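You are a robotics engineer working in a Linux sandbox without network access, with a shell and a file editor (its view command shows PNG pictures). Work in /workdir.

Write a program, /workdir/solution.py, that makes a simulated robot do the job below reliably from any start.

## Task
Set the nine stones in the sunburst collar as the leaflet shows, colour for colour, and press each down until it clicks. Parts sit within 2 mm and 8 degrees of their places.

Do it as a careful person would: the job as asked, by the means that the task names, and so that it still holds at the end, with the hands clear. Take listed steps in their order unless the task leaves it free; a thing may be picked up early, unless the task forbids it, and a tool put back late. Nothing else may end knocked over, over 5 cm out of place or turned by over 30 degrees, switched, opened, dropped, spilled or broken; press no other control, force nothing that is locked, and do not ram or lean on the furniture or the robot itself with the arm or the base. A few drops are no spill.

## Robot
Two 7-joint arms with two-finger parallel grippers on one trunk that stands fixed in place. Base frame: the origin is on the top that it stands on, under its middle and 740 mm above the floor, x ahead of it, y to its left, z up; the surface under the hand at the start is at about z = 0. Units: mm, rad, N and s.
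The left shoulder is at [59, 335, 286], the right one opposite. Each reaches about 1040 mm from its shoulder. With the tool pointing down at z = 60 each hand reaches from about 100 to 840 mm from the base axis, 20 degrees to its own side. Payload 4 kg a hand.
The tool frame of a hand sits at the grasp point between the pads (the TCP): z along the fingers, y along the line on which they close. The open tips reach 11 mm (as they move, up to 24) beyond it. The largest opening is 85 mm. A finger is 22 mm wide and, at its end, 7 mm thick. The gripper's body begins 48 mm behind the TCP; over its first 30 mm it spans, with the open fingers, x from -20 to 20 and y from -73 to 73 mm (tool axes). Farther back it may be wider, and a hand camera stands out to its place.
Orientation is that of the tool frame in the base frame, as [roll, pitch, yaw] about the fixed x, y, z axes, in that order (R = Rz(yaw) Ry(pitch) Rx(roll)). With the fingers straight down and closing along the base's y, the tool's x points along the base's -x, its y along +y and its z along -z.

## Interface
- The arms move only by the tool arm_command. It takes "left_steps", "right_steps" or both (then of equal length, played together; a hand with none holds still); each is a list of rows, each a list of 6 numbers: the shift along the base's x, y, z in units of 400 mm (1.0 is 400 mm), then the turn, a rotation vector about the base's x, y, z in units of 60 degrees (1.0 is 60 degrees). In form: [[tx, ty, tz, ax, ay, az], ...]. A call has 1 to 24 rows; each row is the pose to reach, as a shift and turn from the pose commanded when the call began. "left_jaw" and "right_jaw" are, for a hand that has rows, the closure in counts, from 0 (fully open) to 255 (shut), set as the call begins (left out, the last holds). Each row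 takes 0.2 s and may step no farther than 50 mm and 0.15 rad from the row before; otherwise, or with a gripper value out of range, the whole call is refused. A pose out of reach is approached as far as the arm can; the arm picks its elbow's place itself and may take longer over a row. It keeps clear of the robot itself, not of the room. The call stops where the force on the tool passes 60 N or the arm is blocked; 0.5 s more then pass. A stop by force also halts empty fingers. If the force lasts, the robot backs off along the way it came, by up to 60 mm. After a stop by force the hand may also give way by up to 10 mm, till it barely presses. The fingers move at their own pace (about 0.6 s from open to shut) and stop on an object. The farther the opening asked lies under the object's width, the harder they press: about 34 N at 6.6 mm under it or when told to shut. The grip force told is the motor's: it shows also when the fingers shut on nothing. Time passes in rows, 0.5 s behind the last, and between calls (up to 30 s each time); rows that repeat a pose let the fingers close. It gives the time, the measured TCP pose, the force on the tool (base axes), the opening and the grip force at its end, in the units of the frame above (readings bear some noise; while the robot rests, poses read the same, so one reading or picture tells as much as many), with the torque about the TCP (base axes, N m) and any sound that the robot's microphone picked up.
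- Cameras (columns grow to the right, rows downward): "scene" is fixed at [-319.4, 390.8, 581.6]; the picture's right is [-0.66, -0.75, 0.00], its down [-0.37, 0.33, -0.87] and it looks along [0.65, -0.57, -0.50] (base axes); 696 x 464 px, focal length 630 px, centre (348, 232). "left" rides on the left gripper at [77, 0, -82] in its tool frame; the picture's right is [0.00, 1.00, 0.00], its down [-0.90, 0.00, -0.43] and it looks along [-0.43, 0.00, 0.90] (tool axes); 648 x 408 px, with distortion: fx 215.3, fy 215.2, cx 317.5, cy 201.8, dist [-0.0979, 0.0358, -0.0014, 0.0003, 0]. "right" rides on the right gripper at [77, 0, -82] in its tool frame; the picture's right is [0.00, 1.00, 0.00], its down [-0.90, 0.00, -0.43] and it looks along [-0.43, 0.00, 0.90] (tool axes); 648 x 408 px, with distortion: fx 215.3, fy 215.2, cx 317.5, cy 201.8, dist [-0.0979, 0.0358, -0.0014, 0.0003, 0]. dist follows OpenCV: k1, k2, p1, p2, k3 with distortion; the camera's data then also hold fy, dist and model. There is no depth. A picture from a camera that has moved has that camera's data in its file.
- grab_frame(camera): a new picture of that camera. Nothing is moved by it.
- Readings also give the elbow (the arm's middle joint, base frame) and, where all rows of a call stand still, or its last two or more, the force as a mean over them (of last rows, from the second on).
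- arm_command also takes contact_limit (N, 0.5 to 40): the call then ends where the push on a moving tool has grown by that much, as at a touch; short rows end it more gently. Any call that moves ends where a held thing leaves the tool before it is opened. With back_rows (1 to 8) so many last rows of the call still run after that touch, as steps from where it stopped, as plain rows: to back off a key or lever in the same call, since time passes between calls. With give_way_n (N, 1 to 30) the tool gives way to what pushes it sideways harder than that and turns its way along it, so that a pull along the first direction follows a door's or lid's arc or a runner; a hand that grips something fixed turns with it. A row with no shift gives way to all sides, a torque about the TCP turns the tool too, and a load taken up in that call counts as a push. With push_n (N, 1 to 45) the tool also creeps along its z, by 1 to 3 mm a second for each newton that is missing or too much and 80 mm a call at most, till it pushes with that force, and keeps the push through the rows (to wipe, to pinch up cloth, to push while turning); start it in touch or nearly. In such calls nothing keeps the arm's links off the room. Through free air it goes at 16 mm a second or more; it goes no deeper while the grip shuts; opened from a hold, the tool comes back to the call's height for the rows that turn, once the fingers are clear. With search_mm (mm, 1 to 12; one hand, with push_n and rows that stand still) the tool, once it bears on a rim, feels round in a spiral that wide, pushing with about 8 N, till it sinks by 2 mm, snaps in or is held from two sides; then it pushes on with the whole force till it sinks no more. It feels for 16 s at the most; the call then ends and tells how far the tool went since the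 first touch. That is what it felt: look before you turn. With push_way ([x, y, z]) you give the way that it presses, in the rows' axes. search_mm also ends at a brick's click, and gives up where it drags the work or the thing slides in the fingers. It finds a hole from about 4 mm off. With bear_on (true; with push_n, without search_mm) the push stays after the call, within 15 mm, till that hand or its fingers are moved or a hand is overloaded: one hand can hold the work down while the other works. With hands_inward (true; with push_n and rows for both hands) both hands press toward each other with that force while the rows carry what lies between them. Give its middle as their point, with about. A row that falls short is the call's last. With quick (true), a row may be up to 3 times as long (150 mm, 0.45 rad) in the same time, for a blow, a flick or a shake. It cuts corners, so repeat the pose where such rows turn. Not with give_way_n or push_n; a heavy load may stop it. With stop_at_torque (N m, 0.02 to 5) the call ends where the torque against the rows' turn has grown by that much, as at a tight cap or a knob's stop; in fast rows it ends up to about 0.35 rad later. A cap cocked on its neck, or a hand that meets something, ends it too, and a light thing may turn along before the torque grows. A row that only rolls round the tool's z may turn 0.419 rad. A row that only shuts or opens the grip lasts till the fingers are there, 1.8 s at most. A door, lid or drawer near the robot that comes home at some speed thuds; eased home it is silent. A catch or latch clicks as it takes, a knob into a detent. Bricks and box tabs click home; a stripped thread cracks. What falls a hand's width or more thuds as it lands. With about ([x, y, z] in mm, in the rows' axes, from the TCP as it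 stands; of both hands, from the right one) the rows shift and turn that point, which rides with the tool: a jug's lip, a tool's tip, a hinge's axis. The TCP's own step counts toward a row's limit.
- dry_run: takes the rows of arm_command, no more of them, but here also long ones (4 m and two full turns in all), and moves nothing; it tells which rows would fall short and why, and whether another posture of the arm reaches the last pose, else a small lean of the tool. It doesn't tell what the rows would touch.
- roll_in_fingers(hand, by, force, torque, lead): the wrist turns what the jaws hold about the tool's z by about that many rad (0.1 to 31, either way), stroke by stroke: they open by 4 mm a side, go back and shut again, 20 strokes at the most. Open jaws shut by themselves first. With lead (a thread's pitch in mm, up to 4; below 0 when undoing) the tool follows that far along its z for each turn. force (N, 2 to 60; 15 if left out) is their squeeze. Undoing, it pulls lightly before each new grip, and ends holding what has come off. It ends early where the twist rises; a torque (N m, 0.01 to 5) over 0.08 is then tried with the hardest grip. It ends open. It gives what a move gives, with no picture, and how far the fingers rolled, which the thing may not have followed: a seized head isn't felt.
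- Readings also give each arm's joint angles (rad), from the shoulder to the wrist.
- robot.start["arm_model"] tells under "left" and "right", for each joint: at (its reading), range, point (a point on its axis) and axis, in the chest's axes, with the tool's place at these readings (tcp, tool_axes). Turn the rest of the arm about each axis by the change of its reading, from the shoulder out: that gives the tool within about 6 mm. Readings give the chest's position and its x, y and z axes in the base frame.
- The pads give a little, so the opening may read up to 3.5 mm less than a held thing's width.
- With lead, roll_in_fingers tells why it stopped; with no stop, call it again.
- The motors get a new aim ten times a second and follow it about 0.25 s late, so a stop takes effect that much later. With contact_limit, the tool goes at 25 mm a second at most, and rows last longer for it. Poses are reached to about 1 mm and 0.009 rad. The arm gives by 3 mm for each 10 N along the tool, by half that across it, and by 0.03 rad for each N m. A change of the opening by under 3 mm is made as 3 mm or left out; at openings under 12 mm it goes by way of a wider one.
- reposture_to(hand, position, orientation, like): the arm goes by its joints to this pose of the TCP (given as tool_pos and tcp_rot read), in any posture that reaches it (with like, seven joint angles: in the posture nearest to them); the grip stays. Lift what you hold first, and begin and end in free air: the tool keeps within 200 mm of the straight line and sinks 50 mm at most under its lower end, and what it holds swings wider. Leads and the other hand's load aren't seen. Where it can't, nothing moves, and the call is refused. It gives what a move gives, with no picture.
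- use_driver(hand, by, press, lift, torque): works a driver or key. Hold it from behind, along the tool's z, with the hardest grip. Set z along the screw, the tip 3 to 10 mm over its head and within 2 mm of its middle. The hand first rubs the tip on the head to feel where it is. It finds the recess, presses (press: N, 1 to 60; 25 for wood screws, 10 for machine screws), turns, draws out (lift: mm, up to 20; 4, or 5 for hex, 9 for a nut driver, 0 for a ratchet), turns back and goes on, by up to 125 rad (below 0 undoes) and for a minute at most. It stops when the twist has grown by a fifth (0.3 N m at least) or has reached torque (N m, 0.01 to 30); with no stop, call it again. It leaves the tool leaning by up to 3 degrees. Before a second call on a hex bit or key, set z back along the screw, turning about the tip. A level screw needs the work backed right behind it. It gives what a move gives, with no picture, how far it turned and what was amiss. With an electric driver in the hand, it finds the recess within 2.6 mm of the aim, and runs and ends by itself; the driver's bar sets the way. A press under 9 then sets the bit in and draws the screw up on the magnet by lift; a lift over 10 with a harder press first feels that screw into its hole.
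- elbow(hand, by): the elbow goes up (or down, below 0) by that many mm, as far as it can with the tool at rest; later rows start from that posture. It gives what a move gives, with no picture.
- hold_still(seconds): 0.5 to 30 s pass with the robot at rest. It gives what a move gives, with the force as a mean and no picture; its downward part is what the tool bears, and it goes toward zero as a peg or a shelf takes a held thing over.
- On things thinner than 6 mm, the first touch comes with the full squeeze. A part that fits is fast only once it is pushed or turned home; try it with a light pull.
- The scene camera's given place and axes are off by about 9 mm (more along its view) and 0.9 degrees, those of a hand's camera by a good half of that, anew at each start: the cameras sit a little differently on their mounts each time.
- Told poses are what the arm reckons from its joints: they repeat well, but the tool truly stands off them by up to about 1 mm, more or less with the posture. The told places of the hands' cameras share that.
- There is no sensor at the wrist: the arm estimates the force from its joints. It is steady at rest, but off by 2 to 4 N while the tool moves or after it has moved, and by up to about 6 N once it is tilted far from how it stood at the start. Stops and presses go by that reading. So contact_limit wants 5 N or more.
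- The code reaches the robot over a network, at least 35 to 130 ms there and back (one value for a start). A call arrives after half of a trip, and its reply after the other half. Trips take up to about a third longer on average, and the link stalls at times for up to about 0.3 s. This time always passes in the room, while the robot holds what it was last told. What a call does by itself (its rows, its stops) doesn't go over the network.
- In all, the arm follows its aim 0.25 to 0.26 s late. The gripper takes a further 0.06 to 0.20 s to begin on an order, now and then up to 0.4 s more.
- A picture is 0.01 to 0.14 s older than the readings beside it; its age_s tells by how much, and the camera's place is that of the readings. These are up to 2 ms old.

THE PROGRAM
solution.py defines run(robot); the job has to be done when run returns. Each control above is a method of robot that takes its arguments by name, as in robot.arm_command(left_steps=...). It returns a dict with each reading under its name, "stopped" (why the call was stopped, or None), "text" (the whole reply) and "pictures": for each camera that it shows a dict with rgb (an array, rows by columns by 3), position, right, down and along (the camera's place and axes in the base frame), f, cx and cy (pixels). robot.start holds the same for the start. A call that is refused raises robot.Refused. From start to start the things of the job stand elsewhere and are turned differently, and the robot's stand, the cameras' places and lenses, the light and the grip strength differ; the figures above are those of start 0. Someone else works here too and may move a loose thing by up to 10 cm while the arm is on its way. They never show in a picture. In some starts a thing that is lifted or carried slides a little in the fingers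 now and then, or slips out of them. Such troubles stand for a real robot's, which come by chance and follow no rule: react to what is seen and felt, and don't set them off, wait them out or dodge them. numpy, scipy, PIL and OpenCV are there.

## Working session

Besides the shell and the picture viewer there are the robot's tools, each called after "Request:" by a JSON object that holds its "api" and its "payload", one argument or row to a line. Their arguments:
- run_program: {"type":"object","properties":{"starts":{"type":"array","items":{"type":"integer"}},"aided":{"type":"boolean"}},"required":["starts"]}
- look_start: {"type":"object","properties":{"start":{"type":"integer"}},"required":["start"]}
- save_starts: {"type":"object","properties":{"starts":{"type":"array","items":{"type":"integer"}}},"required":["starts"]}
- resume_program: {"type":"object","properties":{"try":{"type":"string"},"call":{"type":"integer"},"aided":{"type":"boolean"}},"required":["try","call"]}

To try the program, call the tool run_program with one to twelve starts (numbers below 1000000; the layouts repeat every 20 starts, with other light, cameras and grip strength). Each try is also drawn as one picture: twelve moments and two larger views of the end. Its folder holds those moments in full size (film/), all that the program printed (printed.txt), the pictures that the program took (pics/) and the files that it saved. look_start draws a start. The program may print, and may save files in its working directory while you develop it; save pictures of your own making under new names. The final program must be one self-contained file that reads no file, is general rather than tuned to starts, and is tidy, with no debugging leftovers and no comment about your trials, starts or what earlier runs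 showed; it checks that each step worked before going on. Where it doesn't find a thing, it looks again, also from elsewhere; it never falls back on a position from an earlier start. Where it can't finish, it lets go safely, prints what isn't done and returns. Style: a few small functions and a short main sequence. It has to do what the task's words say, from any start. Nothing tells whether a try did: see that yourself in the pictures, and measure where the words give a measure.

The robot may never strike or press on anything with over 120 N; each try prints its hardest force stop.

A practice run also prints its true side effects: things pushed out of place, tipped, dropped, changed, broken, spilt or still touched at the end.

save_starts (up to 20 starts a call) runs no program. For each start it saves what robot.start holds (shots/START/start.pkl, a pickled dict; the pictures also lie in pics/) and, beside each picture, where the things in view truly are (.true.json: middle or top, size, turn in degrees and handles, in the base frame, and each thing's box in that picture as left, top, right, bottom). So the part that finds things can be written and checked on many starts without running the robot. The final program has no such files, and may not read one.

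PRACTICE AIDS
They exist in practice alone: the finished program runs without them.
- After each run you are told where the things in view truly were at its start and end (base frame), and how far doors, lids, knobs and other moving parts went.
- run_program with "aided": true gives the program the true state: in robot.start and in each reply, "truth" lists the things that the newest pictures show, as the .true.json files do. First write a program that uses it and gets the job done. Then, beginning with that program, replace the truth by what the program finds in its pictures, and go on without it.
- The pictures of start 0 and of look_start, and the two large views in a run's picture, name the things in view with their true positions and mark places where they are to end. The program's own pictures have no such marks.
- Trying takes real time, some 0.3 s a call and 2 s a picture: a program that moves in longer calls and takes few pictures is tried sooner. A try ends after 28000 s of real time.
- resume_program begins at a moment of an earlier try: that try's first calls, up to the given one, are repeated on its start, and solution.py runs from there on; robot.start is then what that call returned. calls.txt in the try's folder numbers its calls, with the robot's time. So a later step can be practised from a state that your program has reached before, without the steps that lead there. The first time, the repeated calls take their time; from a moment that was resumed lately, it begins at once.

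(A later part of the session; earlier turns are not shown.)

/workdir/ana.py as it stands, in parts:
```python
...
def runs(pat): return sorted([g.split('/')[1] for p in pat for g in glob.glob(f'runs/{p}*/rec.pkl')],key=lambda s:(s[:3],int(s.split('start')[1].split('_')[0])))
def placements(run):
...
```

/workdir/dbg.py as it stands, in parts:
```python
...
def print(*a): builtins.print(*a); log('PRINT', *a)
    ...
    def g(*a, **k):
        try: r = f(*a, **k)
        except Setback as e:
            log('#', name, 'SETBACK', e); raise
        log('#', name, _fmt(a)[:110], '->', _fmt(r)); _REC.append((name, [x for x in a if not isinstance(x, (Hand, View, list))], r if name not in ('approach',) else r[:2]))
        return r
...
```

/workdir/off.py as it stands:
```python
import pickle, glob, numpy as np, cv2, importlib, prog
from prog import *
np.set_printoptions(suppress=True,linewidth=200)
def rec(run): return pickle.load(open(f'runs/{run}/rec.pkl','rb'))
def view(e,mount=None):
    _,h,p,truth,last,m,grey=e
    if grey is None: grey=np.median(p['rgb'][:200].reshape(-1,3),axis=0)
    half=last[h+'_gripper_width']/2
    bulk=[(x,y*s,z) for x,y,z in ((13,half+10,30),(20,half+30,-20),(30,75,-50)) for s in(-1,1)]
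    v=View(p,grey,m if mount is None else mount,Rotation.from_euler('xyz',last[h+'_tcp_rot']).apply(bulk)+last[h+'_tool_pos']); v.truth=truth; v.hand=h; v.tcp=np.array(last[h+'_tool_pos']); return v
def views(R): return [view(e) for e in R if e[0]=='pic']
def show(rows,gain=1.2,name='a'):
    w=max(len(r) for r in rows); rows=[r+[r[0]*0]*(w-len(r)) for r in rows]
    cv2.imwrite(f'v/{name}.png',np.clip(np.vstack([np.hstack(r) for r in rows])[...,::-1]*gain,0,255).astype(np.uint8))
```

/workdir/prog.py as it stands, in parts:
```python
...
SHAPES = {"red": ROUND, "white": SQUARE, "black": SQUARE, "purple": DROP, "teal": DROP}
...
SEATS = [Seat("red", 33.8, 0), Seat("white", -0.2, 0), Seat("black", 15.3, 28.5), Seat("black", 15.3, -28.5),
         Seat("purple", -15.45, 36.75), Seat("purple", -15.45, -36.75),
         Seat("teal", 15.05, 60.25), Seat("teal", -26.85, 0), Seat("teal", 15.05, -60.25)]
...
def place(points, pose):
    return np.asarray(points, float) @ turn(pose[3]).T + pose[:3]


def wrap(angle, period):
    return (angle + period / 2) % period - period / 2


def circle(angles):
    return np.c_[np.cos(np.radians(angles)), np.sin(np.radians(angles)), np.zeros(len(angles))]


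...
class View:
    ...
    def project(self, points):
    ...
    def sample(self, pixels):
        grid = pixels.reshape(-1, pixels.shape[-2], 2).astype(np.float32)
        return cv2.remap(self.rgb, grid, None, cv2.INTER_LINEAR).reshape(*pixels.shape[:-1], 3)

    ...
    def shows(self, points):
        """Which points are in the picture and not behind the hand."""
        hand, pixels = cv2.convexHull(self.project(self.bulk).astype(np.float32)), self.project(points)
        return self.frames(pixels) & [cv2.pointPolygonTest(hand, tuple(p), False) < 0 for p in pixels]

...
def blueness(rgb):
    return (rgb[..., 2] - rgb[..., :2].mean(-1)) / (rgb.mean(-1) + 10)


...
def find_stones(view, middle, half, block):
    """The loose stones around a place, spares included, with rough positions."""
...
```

```bash
cd /workdir; python -c "
from off import *
R=rec('013_start5'); p=[e for e in R if e[0]=='pic'][5]
for t in p[3][:8]: print(t)
"
```

```text
{'name': 'round stone', 'centre': [284.0, 169.0, 10.0], 'size': [20.0, 20.0, 12.0], 'yaw': -107.0, 'tilt': 0, 'foot_top_z': [4.0, 16.0]}
{'name': 'square stone', 'centre': [412.0, -201.0, 10.0], 'size': [14.0, 14.0, 12.0], 'yaw': -113.0, 'tilt': 0, 'foot_top_z': [4.0, 16.0]}
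{'name': 'square stone', 'centre': [185.0, 151.0, 10.0], 'size': [14.0, 14.0, 12.0], 'yaw': -50.0, 'tilt': 0, 'foot_top_z': [4.0, 16.0]}
{'name': 'square stone', 'centre': [313.0, -208.0, 10.0], 'size': [14.0, 14.0, 12.0], 'yaw': -77.0, 'tilt': 0, 'foot_top_z': [4.0, 16.0]}
{'name': 'drop stone', 'centre': [311.0, -159.0, 10.0], 'size': [16.0, 22.0, 12.0], 'yaw': -102.0, 'tilt': 0, 'foot_top_z': [4.0, 16.0]}
{'name': 'drop stone', 'centre': [227.0, 209.0, 10.0], 'size': [16.0, 22.0, 12.0], 'yaw': -84.0, 'tilt': 0, 'foot_top_z': [4.0, 16.0]}
{'name': 'drop stone', 'centre': [360.0, -153.0, 10.0], 'size': [16.0, 22.0, 12.0], 'yaw': -58.0, 'tilt': 0, 'foot_top_z': [4.0, 16.0]}
{'name': 'drop stone', 'centre': [363.0, -203.0, 10.0], 'size': [16.0, 22.0, 12.0], 'yaw': -62.0, 'tilt': 0, 'foot_top_z': [4.0, 16.0]}
```

```bash
cd /workdir; cat > t9.py <<'E'
from off import *
from ana import runs
for run in runs(['012','013']):
    R=rec(run); pic=None; n=0
    for e in R:
        if e[0]=='pic': pic=e; n+=1
        if e[0]=='survey':
            T=[t for t in pic[3] if 'stone' in t['name']]
            out=[]
            for c,p in e[2]:
                d=[(np.hypot(*(np.array(t['centre'])[:2]-p[:2])),t['name'][:2]) for t in T]
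                out.append('%s(%d,%d):%.0f%s'%(c,p[0],p[1],*min(d)) if min(d)[0]>4 else c[0]+min(d)[1])
            print(run,n-1,pic[1][0],' '.join(out))
E
python t9.py | cut -c1-330
```

```text
012_start3 5 l ssp
012_start3 16 r ssp
013_start1 5 l purple(181,-159):6dr teal(142,-106):7dr tdr ssp
013_start1 11 r pdr teal(177,261):5dr ssp
013_start1 16 r pdr tdr ssp
013_start1 18 r pdr teal(177,261):5dr ssp
013_start1 28 l purple(182,-159):6dr teal(139,-102):8dr tdr ssp
013_start1 29 l pdr tdr tdr ssp white(261,-432):286dr
013_start1 30 l tdr tdr
013_start1 31 r pdr tdr ssp
013_start1 32 r pdr tdr ssp
013_start1 33 r pdr tdr ssp
013_start1 34 r pdr tdr ssp
013_start1 35 r ssp
013_start1 40 l teal(140,-97):8dr tdr ssp
013_start1 42 l teal(143,-107):8dr teal(192,-109):5dr ssp
013_start1 44 l teal(144,-106):6dr teal(192,-110):5dr ssp
013_start1 46 l teal(144,-106):7dr tdr ssp
013_start1 48 l ssp
013_start4 5 l ssp
013_start4 11 r ssp
013_start5 5 l ssp
013_start5 16 r ssp
013_start5 44 l ssp
013_start5 45 l white(313,-482):306st
013_start5 46 l 
013_start5 47 r ssp black(182,201):5dr white(176,209):7dr
013_start9 5 l ssp
013_start9 11 r pdr tdr ssp wsq
013_start9 13 r ssp
013_start10 5 l purple(329,-165):5dr tdr tdr ssp bsq bsq
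013_start12 5 l ssp
013_start12 11 r pdr teal(93,146):9dr ssp black(107,143):7dr
013_start12 16 r pdr teal(92,146):9dr ssp black(107,143):6dr
013_start12 18 r ssp
```

```bash
cd /workdir; cat > t9.py <<'E'
from off import *
rows=[]
for run,ids in (('013_start1',(5,39,40)),('013_start1',(11,15,54)),('013_start9',(11,12,24))):
    V=views(rec(run)); rows.append([V[i].rgb for i in ids])
show(rows,1.3)
E
python t9.py; grep -n "calibrate" runs/013*/log.txt | cut -c1-220
```

```text
runs/013_start0/log.txt:17:# calibrate ((view1 view2 view3 view4) [312.00 -60.00 30.00 0.000]) -> ([-0.19 0.94 8.47 0.007 0.004 -0.001] [310.84 -56.14 30.00 0.23])
runs/013_start1/log.txt:17:# calibrate ((view1 view2 view3 view4) [258.00 42.00 30.00 0.000]) -> ([2.28 2.59 -0.62 0.005 0.001 0.010] [261.46 44.84 30.00 0.043])
runs/013_start1/log.txt:43:# calibrate ((view7 view8 view9 view10) [255.00 45.00 30.00 0.000]) -> ([-3.54 4.30 -10.57 -0.004 -0.007 0.015] [260.57 44.16 30.00 -0.63])
runs/013_start10/log.txt:17:# calibrate ((view1 view2 view3 view4) [306.00 33.00 30.00 -5.00]) -> ([8.84 -0.86 -6.85 -0.018 0.005 -0.012] [311.07 45.28 30.00 0.54])
runs/013_start10/log.txt:43:# calibrate ((view7 view8 view9 view10) [312.00 45.00 30.00 0.000]) -> ([0.94 0.28 11.20 -0.003 0.000 -0.001] [311.74 44.17 30.00 -0.15])
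runs/013_start12/log.txt:17:# calibrate ((view1 view2 view3 view4) [216.00 -57.00 30.00 0.000]) -> ([1.38 -4.10 -4.08 -0.003 0.001 -0.009] [211.70 -55.57 30.00 0.56])
runs/013_start12/log.txt:43:# calibrate ((view7 view8 view9 view10) [210.00 -54.00 30.00 0.000]) -> ([-1.14 3.04 -5.88 0.003 0.005 0.001] [211.25 -55.03 30.00 -0.13])
runs/013_start2/log.txt:17:# calibrate ((view1 view2 view3 view4) [309.00 -60.00 30.00 0.000]) -> ([0.36 0.26 8.18 -0.014 0.004 -0.005] [311.68 -55.78 30.00 0.14])
runs/013_start4/log.txt:17:# calibrate ((view1 view2 view3 view4) [261.00 -57.00 30.00 0.000]) -> ([0.002 0.09 5.77 0.000 0.004 -0.007] [261.41 -53.62 30.00 -0.019])
runs/013_start4/log.txt:43:# calibrate ((view7 view8 view9 view10) [267.00 -60.00 30.00 0.000]) -> ([3.91 -6.53 12.64 0.001 -0.001 0.005] [262.32 -54.49 30.00 -0.50])
runs/013_start5/log.txt:17:# calibrate ((view1 view2 view3 view4) [318.00 -3.00 30.00 0.000]) -> ([-0.37 -8.45 1.43 -0.002 -0.003 0.003] [312.06 -4.25 30.00 -0.003])
runs/013_start5/log.txt:43:# calibrate ((view7 view8 view9 view10) [312.00 -9.00 30.00 0.000]) -> None
runs/013_start5/log.txt:55:# calibrate ((view12 view13 view14 view15) [312.00 -9.00 30.00 0.000]) -> ([1.64 -1.18 -3.04 -0.001 0.006 -0.003] [311.93 -5.62 30.00 -0.025])
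runs/013_start9/log.txt:17:# calibrate ((view1 view2 view3 view4) [258.00 -57.00 30.00 0.000]) -> ([-1.13 -1.13 5.49 -0.011 0.005 -0.019] [261.16 -54.29 30.00 0.56])
runs/013_start9/log.txt:44:# calibrate ((view7 view8 view9 view10) [264.00 -54.00 30.00 0.000]) -> ([0.31 -1.97 -1.27 0.003 -0.003 0.002] [261.87 -54.54 30.00 -0.21])
```

View /workdir/v/a.png

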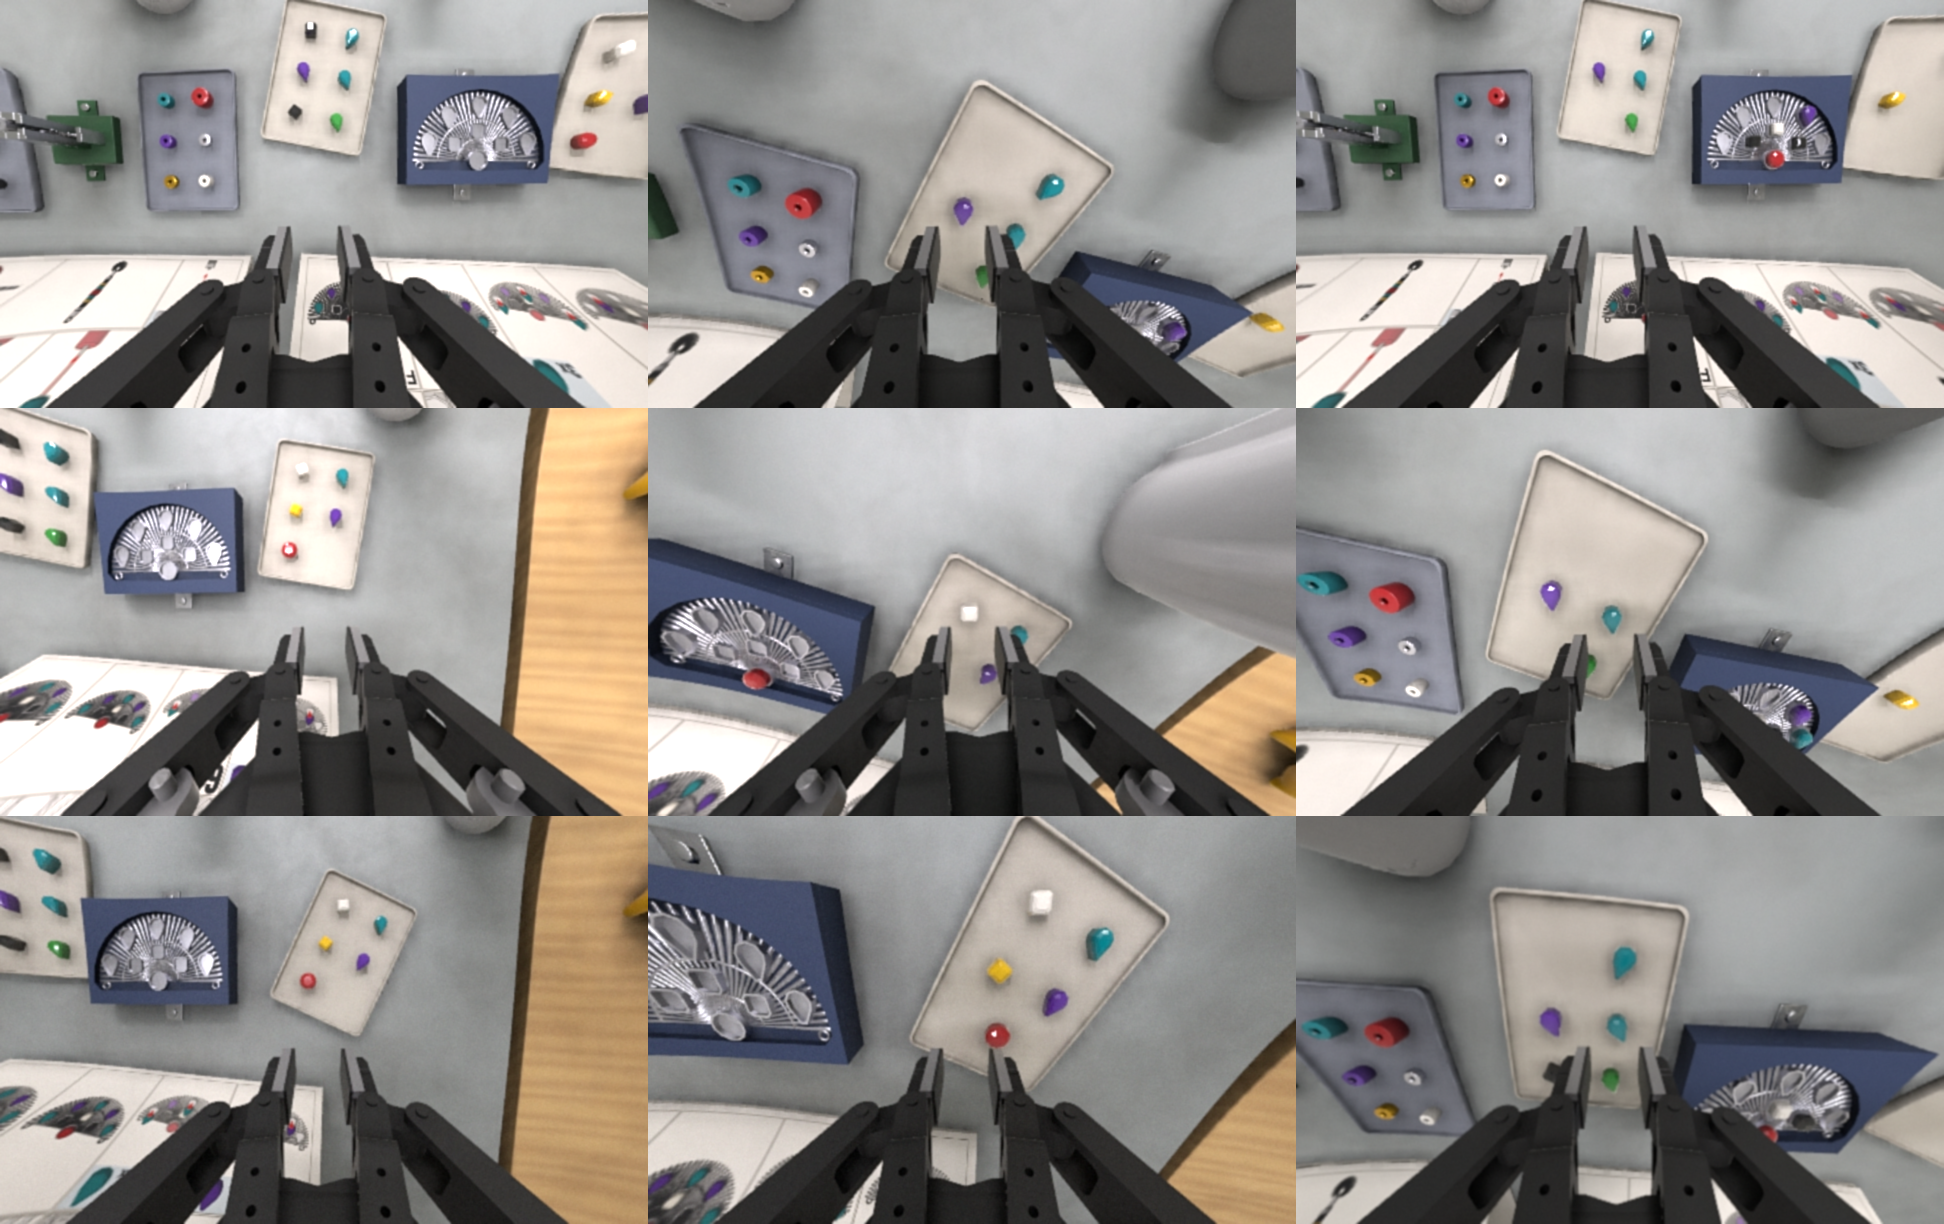

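```bash
cd /workdir; cat > t9.py <<'E'
from off import *
import prog
def so(view, colour, point):
    core, ring = (point + radius * circle(np.arange(0, 360, 6)) for radius in (4, 19))
    a,b=view.shows(core).mean(), view.shows(ring).mean()
    if b==0: return False
    core, ring = view.sample(view.project(core)).mean(-1), view.sample(view.project(ring[view.shows(ring)]))
    dark, bright = np.percentile(ring.mean(-1), [30, 80])
    if np.linalg.norm((point-view.tcp)[:2])<40: print('   ',colour,point.round(0),'shown %.2f %.2f'%(a,b),'b/d %.2f'%(bright/dark),'blue %.3f'%np.percentile(blueness(ring),70),'w %.2f k %.2f'%(np.median(core)/bright,np.percentile(core,30)/dark))
    return True
prog.stands_out=so
for run,ids in (('013_start1',(39,15,17,54)),('013_start9',(12,24))):
    R=rec(run); V=views(R); bl=[e[2][1] for e in R if e[0]=='calibrate' and e[2]][0]
    for i in ids:
        v=V[i]; print(run,i,v.tcp); find_stones(v,v.tcp,130,bl)
E
python t9.py
```

```text
013_start1 39 [ 181.8 -158.8   77.2]
    purple [ 185. -158.   10.] shown 1.00 0.58 b/d 1.06 blue -0.078 w 0.59 k 0.61
013_start1 15 [169.1 211.9  78. ]
    white [172. 211.  10.] shown 0.90 0.57 b/d 1.03 blue -0.081 w 1.25 k 1.29
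013_start1 17 [169.  212.1  77.9]
    white [172. 211.  10.] shown 1.00 0.57 b/d 1.03 blue -0.078 w 1.30 k 1.33
013_start1 54 [ 191.4 -110.4   77.3]
    teal [ 195. -109.   10.] shown 0.93 0.57 b/d 1.09 blue -0.079 w 0.58 k 0.63
013_start9 12 [294.7 123.2  78.4]
    red [302. 149.  10.] shown 0.60 0.57 b/d 1.06 blue -0.083 w 0.53 k 0.55
    white [310.  88.  10.] shown 0.37 0.52 b/d 1.44 blue -0.003 w 0.87 k 1.13
013_start9 24 [ 198.4 -197.7   76.8]
    teal [ 200. -195.   10.] shown 1.00 0.62 b/d 1.08 blue -0.075 w 0.60 k 0.63
    white [ 182. -169.   10.] shown 1.00 1.00 b/d 1.34 blue -0.049 w 1.02 k 1.36
    white [ 210. -169.   10.] shown 0.10 0.48 b/d 1.52 blue -0.000 w 0.97 k 1.44
```

```bash
cd /workdir; cat > t9.py <<'E'
from off import *
from ana import runs
for run in runs(['012','013']):
    R=rec(run); tr=[]; 
    for i,e in enumerate(R):
        if e[0]=='pic':
            t=[t for t in e[3] or [] if t['name']=='round stone']
            if t: tr.append((t[0]['yaw'],t[0]['centre'][2]))
        if e[0]=='approach' and e[1][0][0]=='red': print(run,'fit yaw %.1f'%e[2][0][1][3],'true',wrap(tr[-1][0]+90,30),end=' ')
        if e[0]=='pick' and e[1][0][0]=='red':
            ws=[m[3][m[1]+'_gripper_width'] for m in R[i-2:i+6] if m[0]=='move']
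            print('grip yaw %.1f'%e[2][0][3],'twist %.1f'%wrap(e[2][2],30),'true twist %.1f'%wrap(tr[-1][0]+90-e[2][0][3],30),ws,end=' ')
    print('final',wrap(tr[-1][0]+90,30),tr[-1])
E
python t9.py; cat runs/013_start5/printed.txt | head -30; ls runs/013_start5 start0; cat start0/pics/000_scene.true.json 2>/dev/null | head -c 1500
```

```text
012_start3 fit yaw 9.2 true 12.0 grip yaw 9.2 twist -4.9 true twist 2.8 [19.7, 19.7, 19.7, 19.7, 19.7] final 2.0 (-118.0, 33.0)
final -6.0 (-96.0, 10.0)
013_start1 fit yaw 12.1 true -7.0 grip yaw 12.0 twist 7.3 true twist 11.0 [20.1, 20.1, 20.1, 20.1, 20.1] final 10.0 (-140.0, 33.0)
final -9.0 (-129.0, 10.0)
013_start4 fit yaw -1.3 true 2.0 grip yaw -1.2 twist 0.4 true twist 3.2 [20.0, 20.0, 20.0, 20.0, 20.0] final 2.0 (-118.0, 33.0)
013_start5 fit yaw 14.8 true 13.0 grip yaw 14.8 twist -2.0 true twist -1.8 [19.6, 19.6, 19.6, 19.6, 19.6] final -2.0 (-122.0, 33.0)
013_start9 fit yaw 8.1 true 7.0 grip yaw 8.0 twist 1.6 true twist -1.0 [19.6, 19.6, 19.6, 19.6, 19.6] final -1.0 (-151.0, 33.0)
final 14.0 (-106.0, 10.0)
013_start12 fit yaw 14.2 true 1.0 grip yaw 14.1 twist 3.8 true twist -13.1 [20.4, 20.4, 20.4, 20.4, 20.4] final -13.0 (-103.0, 33.0)
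Setback: the white stone isn't where it was seen
Setback: the black stone isn't where it was seen
Setback: the teal stone isn't where it was seen
runs/013_start5:
calls.txt
film
film.png
log.txt
pics
printed.txt
rec.pkl
solution.py

start0:
pics
```

```bash
cd /workdir; grep -n -B3 "fell short" runs/013_start1/log.txt | cut -c1-230 | head -30; tail -75 runs/013_start1/log.txt | grep -v "^ \|^$" | cut -c1-260 | tail -32
```

```text
216-# fit_stone (view31 (teal [179.02 262.24 4.00 0.000]) True) -> ((teal [180.37 263.22 4.00 22.98]) 41.54)
217-# survey (right 100 190) -> ((purple [230.00 251.88 4.00 -17.03]) (teal [180.37 263.22 4.00 22.98]) (spare [219.63 203.31 4.00 0.000]))
218-150 r t 237.7 [310.1, 290.0, 169.6] yaw 0.0 w 27.4 0.0 F [-0.2, 0.9, -1.5]  174 right hand out of reach, approached as far as the arm can: r
219:# survey SETBACK the right arm fell short
220:PRINT Setback: the right arm fell short
--
224-# fit_stone (view32 (teal [178.97 262.78 4.00 0.000]) True) -> ((teal [180.15 263.53 4.00 27.49]) 42.66)
225-# survey (right 100 190) -> ((purple [230.98 252.12 4.00 -15.27]) (teal [180.15 263.53 4.00 27.49]) (spare [219.65 203.67 4.00 0.000]))
226-153 r t 241.7 [314.8, 287.3, 169.0] yaw -0.1 w 27.4 0.0 F [-0.5, 0.1, -1.5]  174 right hand out of reach, approached as far as the arm can: r
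227:# survey SETBACK the right arm fell short
228:PRINT Setback: the right arm fell short
--
232-# fit_stone (view33 (teal [179.17 262.73 4.00 0.000]) True) -> ((teal [180.48 263.41 4.00 24.60]) 42.65)
233-# survey (right 100 190) -> ((purple [230.45 252.17 4.00 -13.89]) (teal [180.48 263.41 4.00 24.60]) (spare [219.67 203.64 4.00 0.000]))
234-156 r t 245.7 [311.3, 289.1, 170.5] yaw -0.0 w 27.4 0.0 F [0.2, -0.4, -0.3]  174 right hand out of reach, approached as far as the arm can: r
235:# survey SETBACK the right arm fell short
236:PRINT Setback: the right arm fell short
--
240-# fit_stone (view34 (teal [179.07 262.74 4.00 0.000]) True) -> ((teal [180.45 263.45 4.00 24.10]) 40.58)
241-# survey (right 100 190) -> ((purple [230.13 252.33 4.00 -15.25]) (teal [180.45 263.45 4.00 24.10]) (spare [219.69 203.48 4.00 0.000]))
242-159 r t 248.7 [312.2, 289.5, 169.8] yaw -0.1 w 27.4 0.1 F [-1.4, 0.3, 1.3]  174 right hand out of reach, approached as far as the arm can: r
243:# survey SETBACK the right arm fell short
244:PRINT Setback: the right arm fell short
--
248-# fit_stone (view35 (teal [179.04 262.70 4.00 0.000]) True) -> ((teal [180.15 263.29 4.00 24.57]) 39.97)
249-# survey (right 100 190) -> ((purple [229.83 252.37 4.00 -16.72]) (teal [180.15 263.29 4.00 24.57]) (spare [219.54 203.64 4.00 0.000]))
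250-162 r t 253.0 [313.6, 287.5, 169.9] yaw 0.3 w 27.4 0.1 F [0.0, -1.0, -0.8]  174 right hand out of reach, approached as far as the arm can: r
251:# survey SETBACK the right arm fell short
252:PRINT Setback: the right arm fell short
--
239 l t 347.8 [276.0, 105.4, 54.6] yaw -0.5 w 22.0 0.1 F [-1.1, -1.3, 3.0]  187
240 l t 348.6 [276.2, 105.0, 77.9] yaw -0.6 w 22.4 0.0 F [-0.7, -1.2, 1.6]  
# press_home (left (teal 15.05 60.25)) -> None
241 l t 349.7 [275.8, 105.2, 77.5] yaw -0.6 w 27.4 0.0 F [-0.8, -1.6, 2.0]  174
243 l t 351.8 [191.4, -110.4, 77.3] yaw 13.7 w 27.4 0.0 F [-1.1, 0.1, 0.5]  
244 pic 54
# approach SETBACK the teal stone isn't where it was seen
# pick SETBACK the teal stone isn't where it was seen
PRINT Setback: the teal stone isn't where it was seen
245 l t 354.2 [329.9, 0.3, 300.3] yaw 0.1 w 27.4 0.0 F [-2.2, -0.6, -0.7]  
246 l t 358.3 [260.5, 479.7, 319.4] yaw 90.2 w 27.4 0.1 F [-2.1, -0.6, 1.2]  
247 r t 361.7 [329.7, 0.1, 298.9] yaw 0.3 w 22.4 0.1 F [-0.2, 0.9, 0.3]  
248 r t 363.0 [330.0, 0.2, 299.6] yaw 0.3 w 27.4 0.2 F [0.4, 0.5, -0.5]  174
250 r t 365.9 [180.2, 263.4, 77.7] yaw 24.4 w 27.4 0.0 F [-0.9, 0.1, -1.4]  
251 pic 55
# fit_stone (view55 (teal [179.73 261.24 4.00 0.000]) True) -> ((teal [181.16 261.07 4.00 8.82]) 30.99)
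# approach (right (teal [180.15 263.29 4.00 24.57]) ((spare [219.54 203.64 4.00 0.000]))) -> ((teal [181.16 261.07 4.00 8.82]) 8.82 view55)
253 r t 367.4 [181.0, 260.9, 44.4] yaw 8.7 w 27.4 0.0 F [1.3, 2.8, -2.9]  
254 r t 371.2 [181.4, 261.4, 27.4] yaw 8.8 w 27.4 0.1 F [-0.1, 0.1, 0.1] 7  TOUCH row 16 
# fit_stone (view55 (teal [181.16 261.07 3.30 8.82])) -> ((teal [181.48 261.20 3.30 9.36]) 30.29)
255 r t 372.0 [181.7, 261.5, 31.7] yaw 8.8 w 27.4 0.0 F [-0.4, 1.0, -1.5]  
256 pic 56
# fit_stone (view56 (teal [181.48 261.20 3.30 9.36])) -> ((teal [181.85 267.79 3.30 -5.00]) 6.19)
# pick SETBACK the teal stone has moved
PRINT Setback: the teal stone has moved
257 r t 373.2 [181.7, 261.5, 31.4] yaw 8.8 w 34.6 0.0 F [-0.4, 1.1, -1.4]  151
258 r t 374.2 [181.3, 260.9, 71.3] yaw 8.9 w 34.6 0.1 F [-1.4, 1.1, 0.6]   right hand out of reach, approached as far as the arm can: r
Traceback (most recent call last):
<run_path>.Setback: the teal stone has moved
During handling of the above exception, another exception occurred:
Traceback (most recent call last):
<run_path>.Setback: the right arm fell short
```

```bash
cd /workdir; cat > t10.py <<'E'
from off import *
from ana import runs, placements
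import sys
for run in runs(sys.argv[1:]):
    P=placements(run)
    if len(P)<5: continue
    print(run)
    for p,seat in zip(P,SEATS):
        c=p['collar']; g=p['grip']; mid=place([seat.x,seat.y,0],c)
        last=(p['press'] or p['touch'])[0][2]
        print('  ',p['hand'][0],seat.colour[0],'collar %.1f %.1f %.1f'%(c[0],c[1],c[3]),'ahead %.1f twist %.1f'%(g[1],wrap(g[2],min(180,SHAPES[seat.colour].symmetry))),'n',len(p['touch']),'first-mid',(p['touch'][0][2]-mid)[:2].round(1),'in-mid',(p['touch'][-1][2]-mid)[:2].round(1),'press-mid',(last-mid)[:2].round(1),'w',p['w'])
E
python t10.py 013_start5 013_start12 013_start9
```

```text
013_start5
   r r collar 311.4 -5.9 0.1 ahead 0.5 twist -2.0 n 1 first-mid [-0.1  0.5] in-mid [-0.1  0.5] press-mid [-0.2  0.3] w 19.6
   r w collar 311.8 -6.2 -0.2 ahead 0.0 twist 0.9 n 1 first-mid [-0.2  0.3] in-mid [-0.2  0.3] press-mid [-0.5  0.5] w 14.0
   l b collar 312.3 -4.0 -0.2 ahead 0.5 twist 0.4 n 1 first-mid [-0.  -0.3] in-mid [-0.  -0.3] press-mid [-0.3 -0.5] w 14.0
   l b collar 312.1 -3.8 0.0 ahead 0.0 twist 0.5 n 1 first-mid [-0.3 -0.6] in-mid [-0.3 -0.6] press-mid [-0.2 -0.9] w 14.0
   l p collar 311.4 -3.5 0.4 ahead 0.7 twist 0.2 n 1 first-mid [-0.2 -0.5] in-mid [-0.2 -0.5] press-mid [ 0.1 -0.6] w 15.6
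   r p collar 310.6 -5.3 -0.2 ahead 0.8 twist 0.2 n 1 first-mid [-0.8  0.7] in-mid [-0.8  0.7] press-mid [-0.8  0.8] w 15.6
   l t collar 311.2 -3.7 -0.7 ahead 0.4 twist -0.0 n 1 first-mid [-0.5 -0.1] in-mid [-0.5 -0.1] press-mid [-0.5 -0.8] w 15.6
   l t collar 311.3 -4.1 -1.2 ahead 0.2 twist -0.3 n 1 first-mid [ 0.4 -0.1] in-mid [ 0.4 -0.1] press-mid [ 0.4 -0.8] w 15.6
   r t collar 310.6 -3.6 0.3 ahead 0.2 twist 0.9 n 5 first-mid [0.2 0.3] in-mid [ 0.  -1.4] press-mid [-0.2 -1.5] w 15.6
013_start9
   r r collar 261.4 -54.2 -0.3 ahead 0.2 twist 1.6 n 1 first-mid [ 0.1 -0.1] in-mid [ 0.1 -0.1] press-mid [0.2 0.1] w 19.6
   r w collar 261.3 -54.4 -0.3 ahead 0.8 twist 0.2 n 1 first-mid [-0.9  0.4] in-mid [-0.9  0.4] press-mid [-0.8  0.6] w 14.1
   l b collar 260.5 -54.3 0.5 ahead 0.7 twist -0.3 n 1 first-mid [-0.5 -0.4] in-mid [-0.5 -0.4] press-mid [-0.3 -0.5] w 14.1
   l b collar 259.9 -54.7 0.4 ahead 0.4 twist 0.8 n 1 first-mid [-0.3 -0.4] in-mid [-0.3 -0.4] press-mid [-0.5 -0.2] w 14.1
   l p collar 260.8 -54.8 0.7 ahead 0.2 twist 0.3 n 1 first-mid [-0.2  0.3] in-mid [-0.2  0.3] press-mid [-0.   0.3] w 15.6
   r p collar 261.8 -54.6 -0.6 ahead 0.3 twist -0.0 n 1 first-mid [ 0. -0.] in-mid [ 0. -0.] press-mid [ 0.4 -0.2] w 15.6
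   r t collar 261.5 -54.3 0.1 ahead 0.4 twist 0.2 n 1 first-mid [-0.4  0.2] in-mid [-0.4  0.2] press-mid [-0.4 -0.1] w 15.6
   l t collar 260.8 -54.2 0.3 ahead 1.0 twist -0.3 n 1 first-mid [-0.6 -0.5] in-mid [-0.6 -0.5] press-mid [-1.1 -0.3] w 15.6
   l t collar 261.1 -54.2 0.3 ahead 0.0 twist -0.2 n 1 first-mid [0.2 0.3] in-mid [0.2 0.3] press-mid [ 0.1 -0.4] w 15.6
013_start12
   r r collar 210.8 -55.2 -0.0 ahead -0.5 twist 3.8 n 1 first-mid [ 0.9 -0.4] in-mid [ 0.9 -0.4] press-mid [ 1.  -0.3] w 20.4
   r w collar 210.8 -55.7 -0.2 ahead 0.6 twist -0.1 n 1 first-mid [-0.7  0.1] in-mid [-0.7  0.1] press-mid [-0.9  0.5] w 13.9
   l b collar 212.0 -56.4 0.6 ahead 0.4 twist 0.4 n 1 first-mid [-0.3  0.2] in-mid [-0.3  0.2] press-mid [-0.4  0.5] w 13.9
   l b collar 211.2 -56.4 0.2 ahead 0.1 twist 0.7 n 1 first-mid [-0.4  0.3] in-mid [-0.4  0.3] press-mid [-0.5  0.5] w 13.9
   l p collar 211.5 -55.7 0.8 ahead -0.1 twist -0.2 n 1 first-mid [-0.2 -0.2] in-mid [-0.2 -0.2] press-mid [-0.4  0.2] w 15.6
   r p collar 211.1 -55.7 -0.2 ahead 0.2 twist 0.3 n 1 first-mid [-0.3  0.3] in-mid [-0.3  0.3] press-mid [-0.4  0.1] w 15.6
   r t collar 210.9 -55.6 -0.0 ahead 0.6 twist -0.5 n 1 first-mid [-0.3  0.1] in-mid [-0.3  0.1] press-mid [-0.1 -0. ] w 15.6
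   l t collar 209.5 -57.0 1.0 ahead -0.4 twist 0.4 n 4 first-mid [ 0.5 -0.2] in-mid [0.8 1.6] press-mid [1.1 1.4] w 15.6
   l t collar 210.2 -59.0 1.1 ahead -0.4 twist 0.7 n 8 first-mid [0.4 0.3] in-mid [-0.6  2.3] press-mid [-0.8  2.9] w 15.6
```

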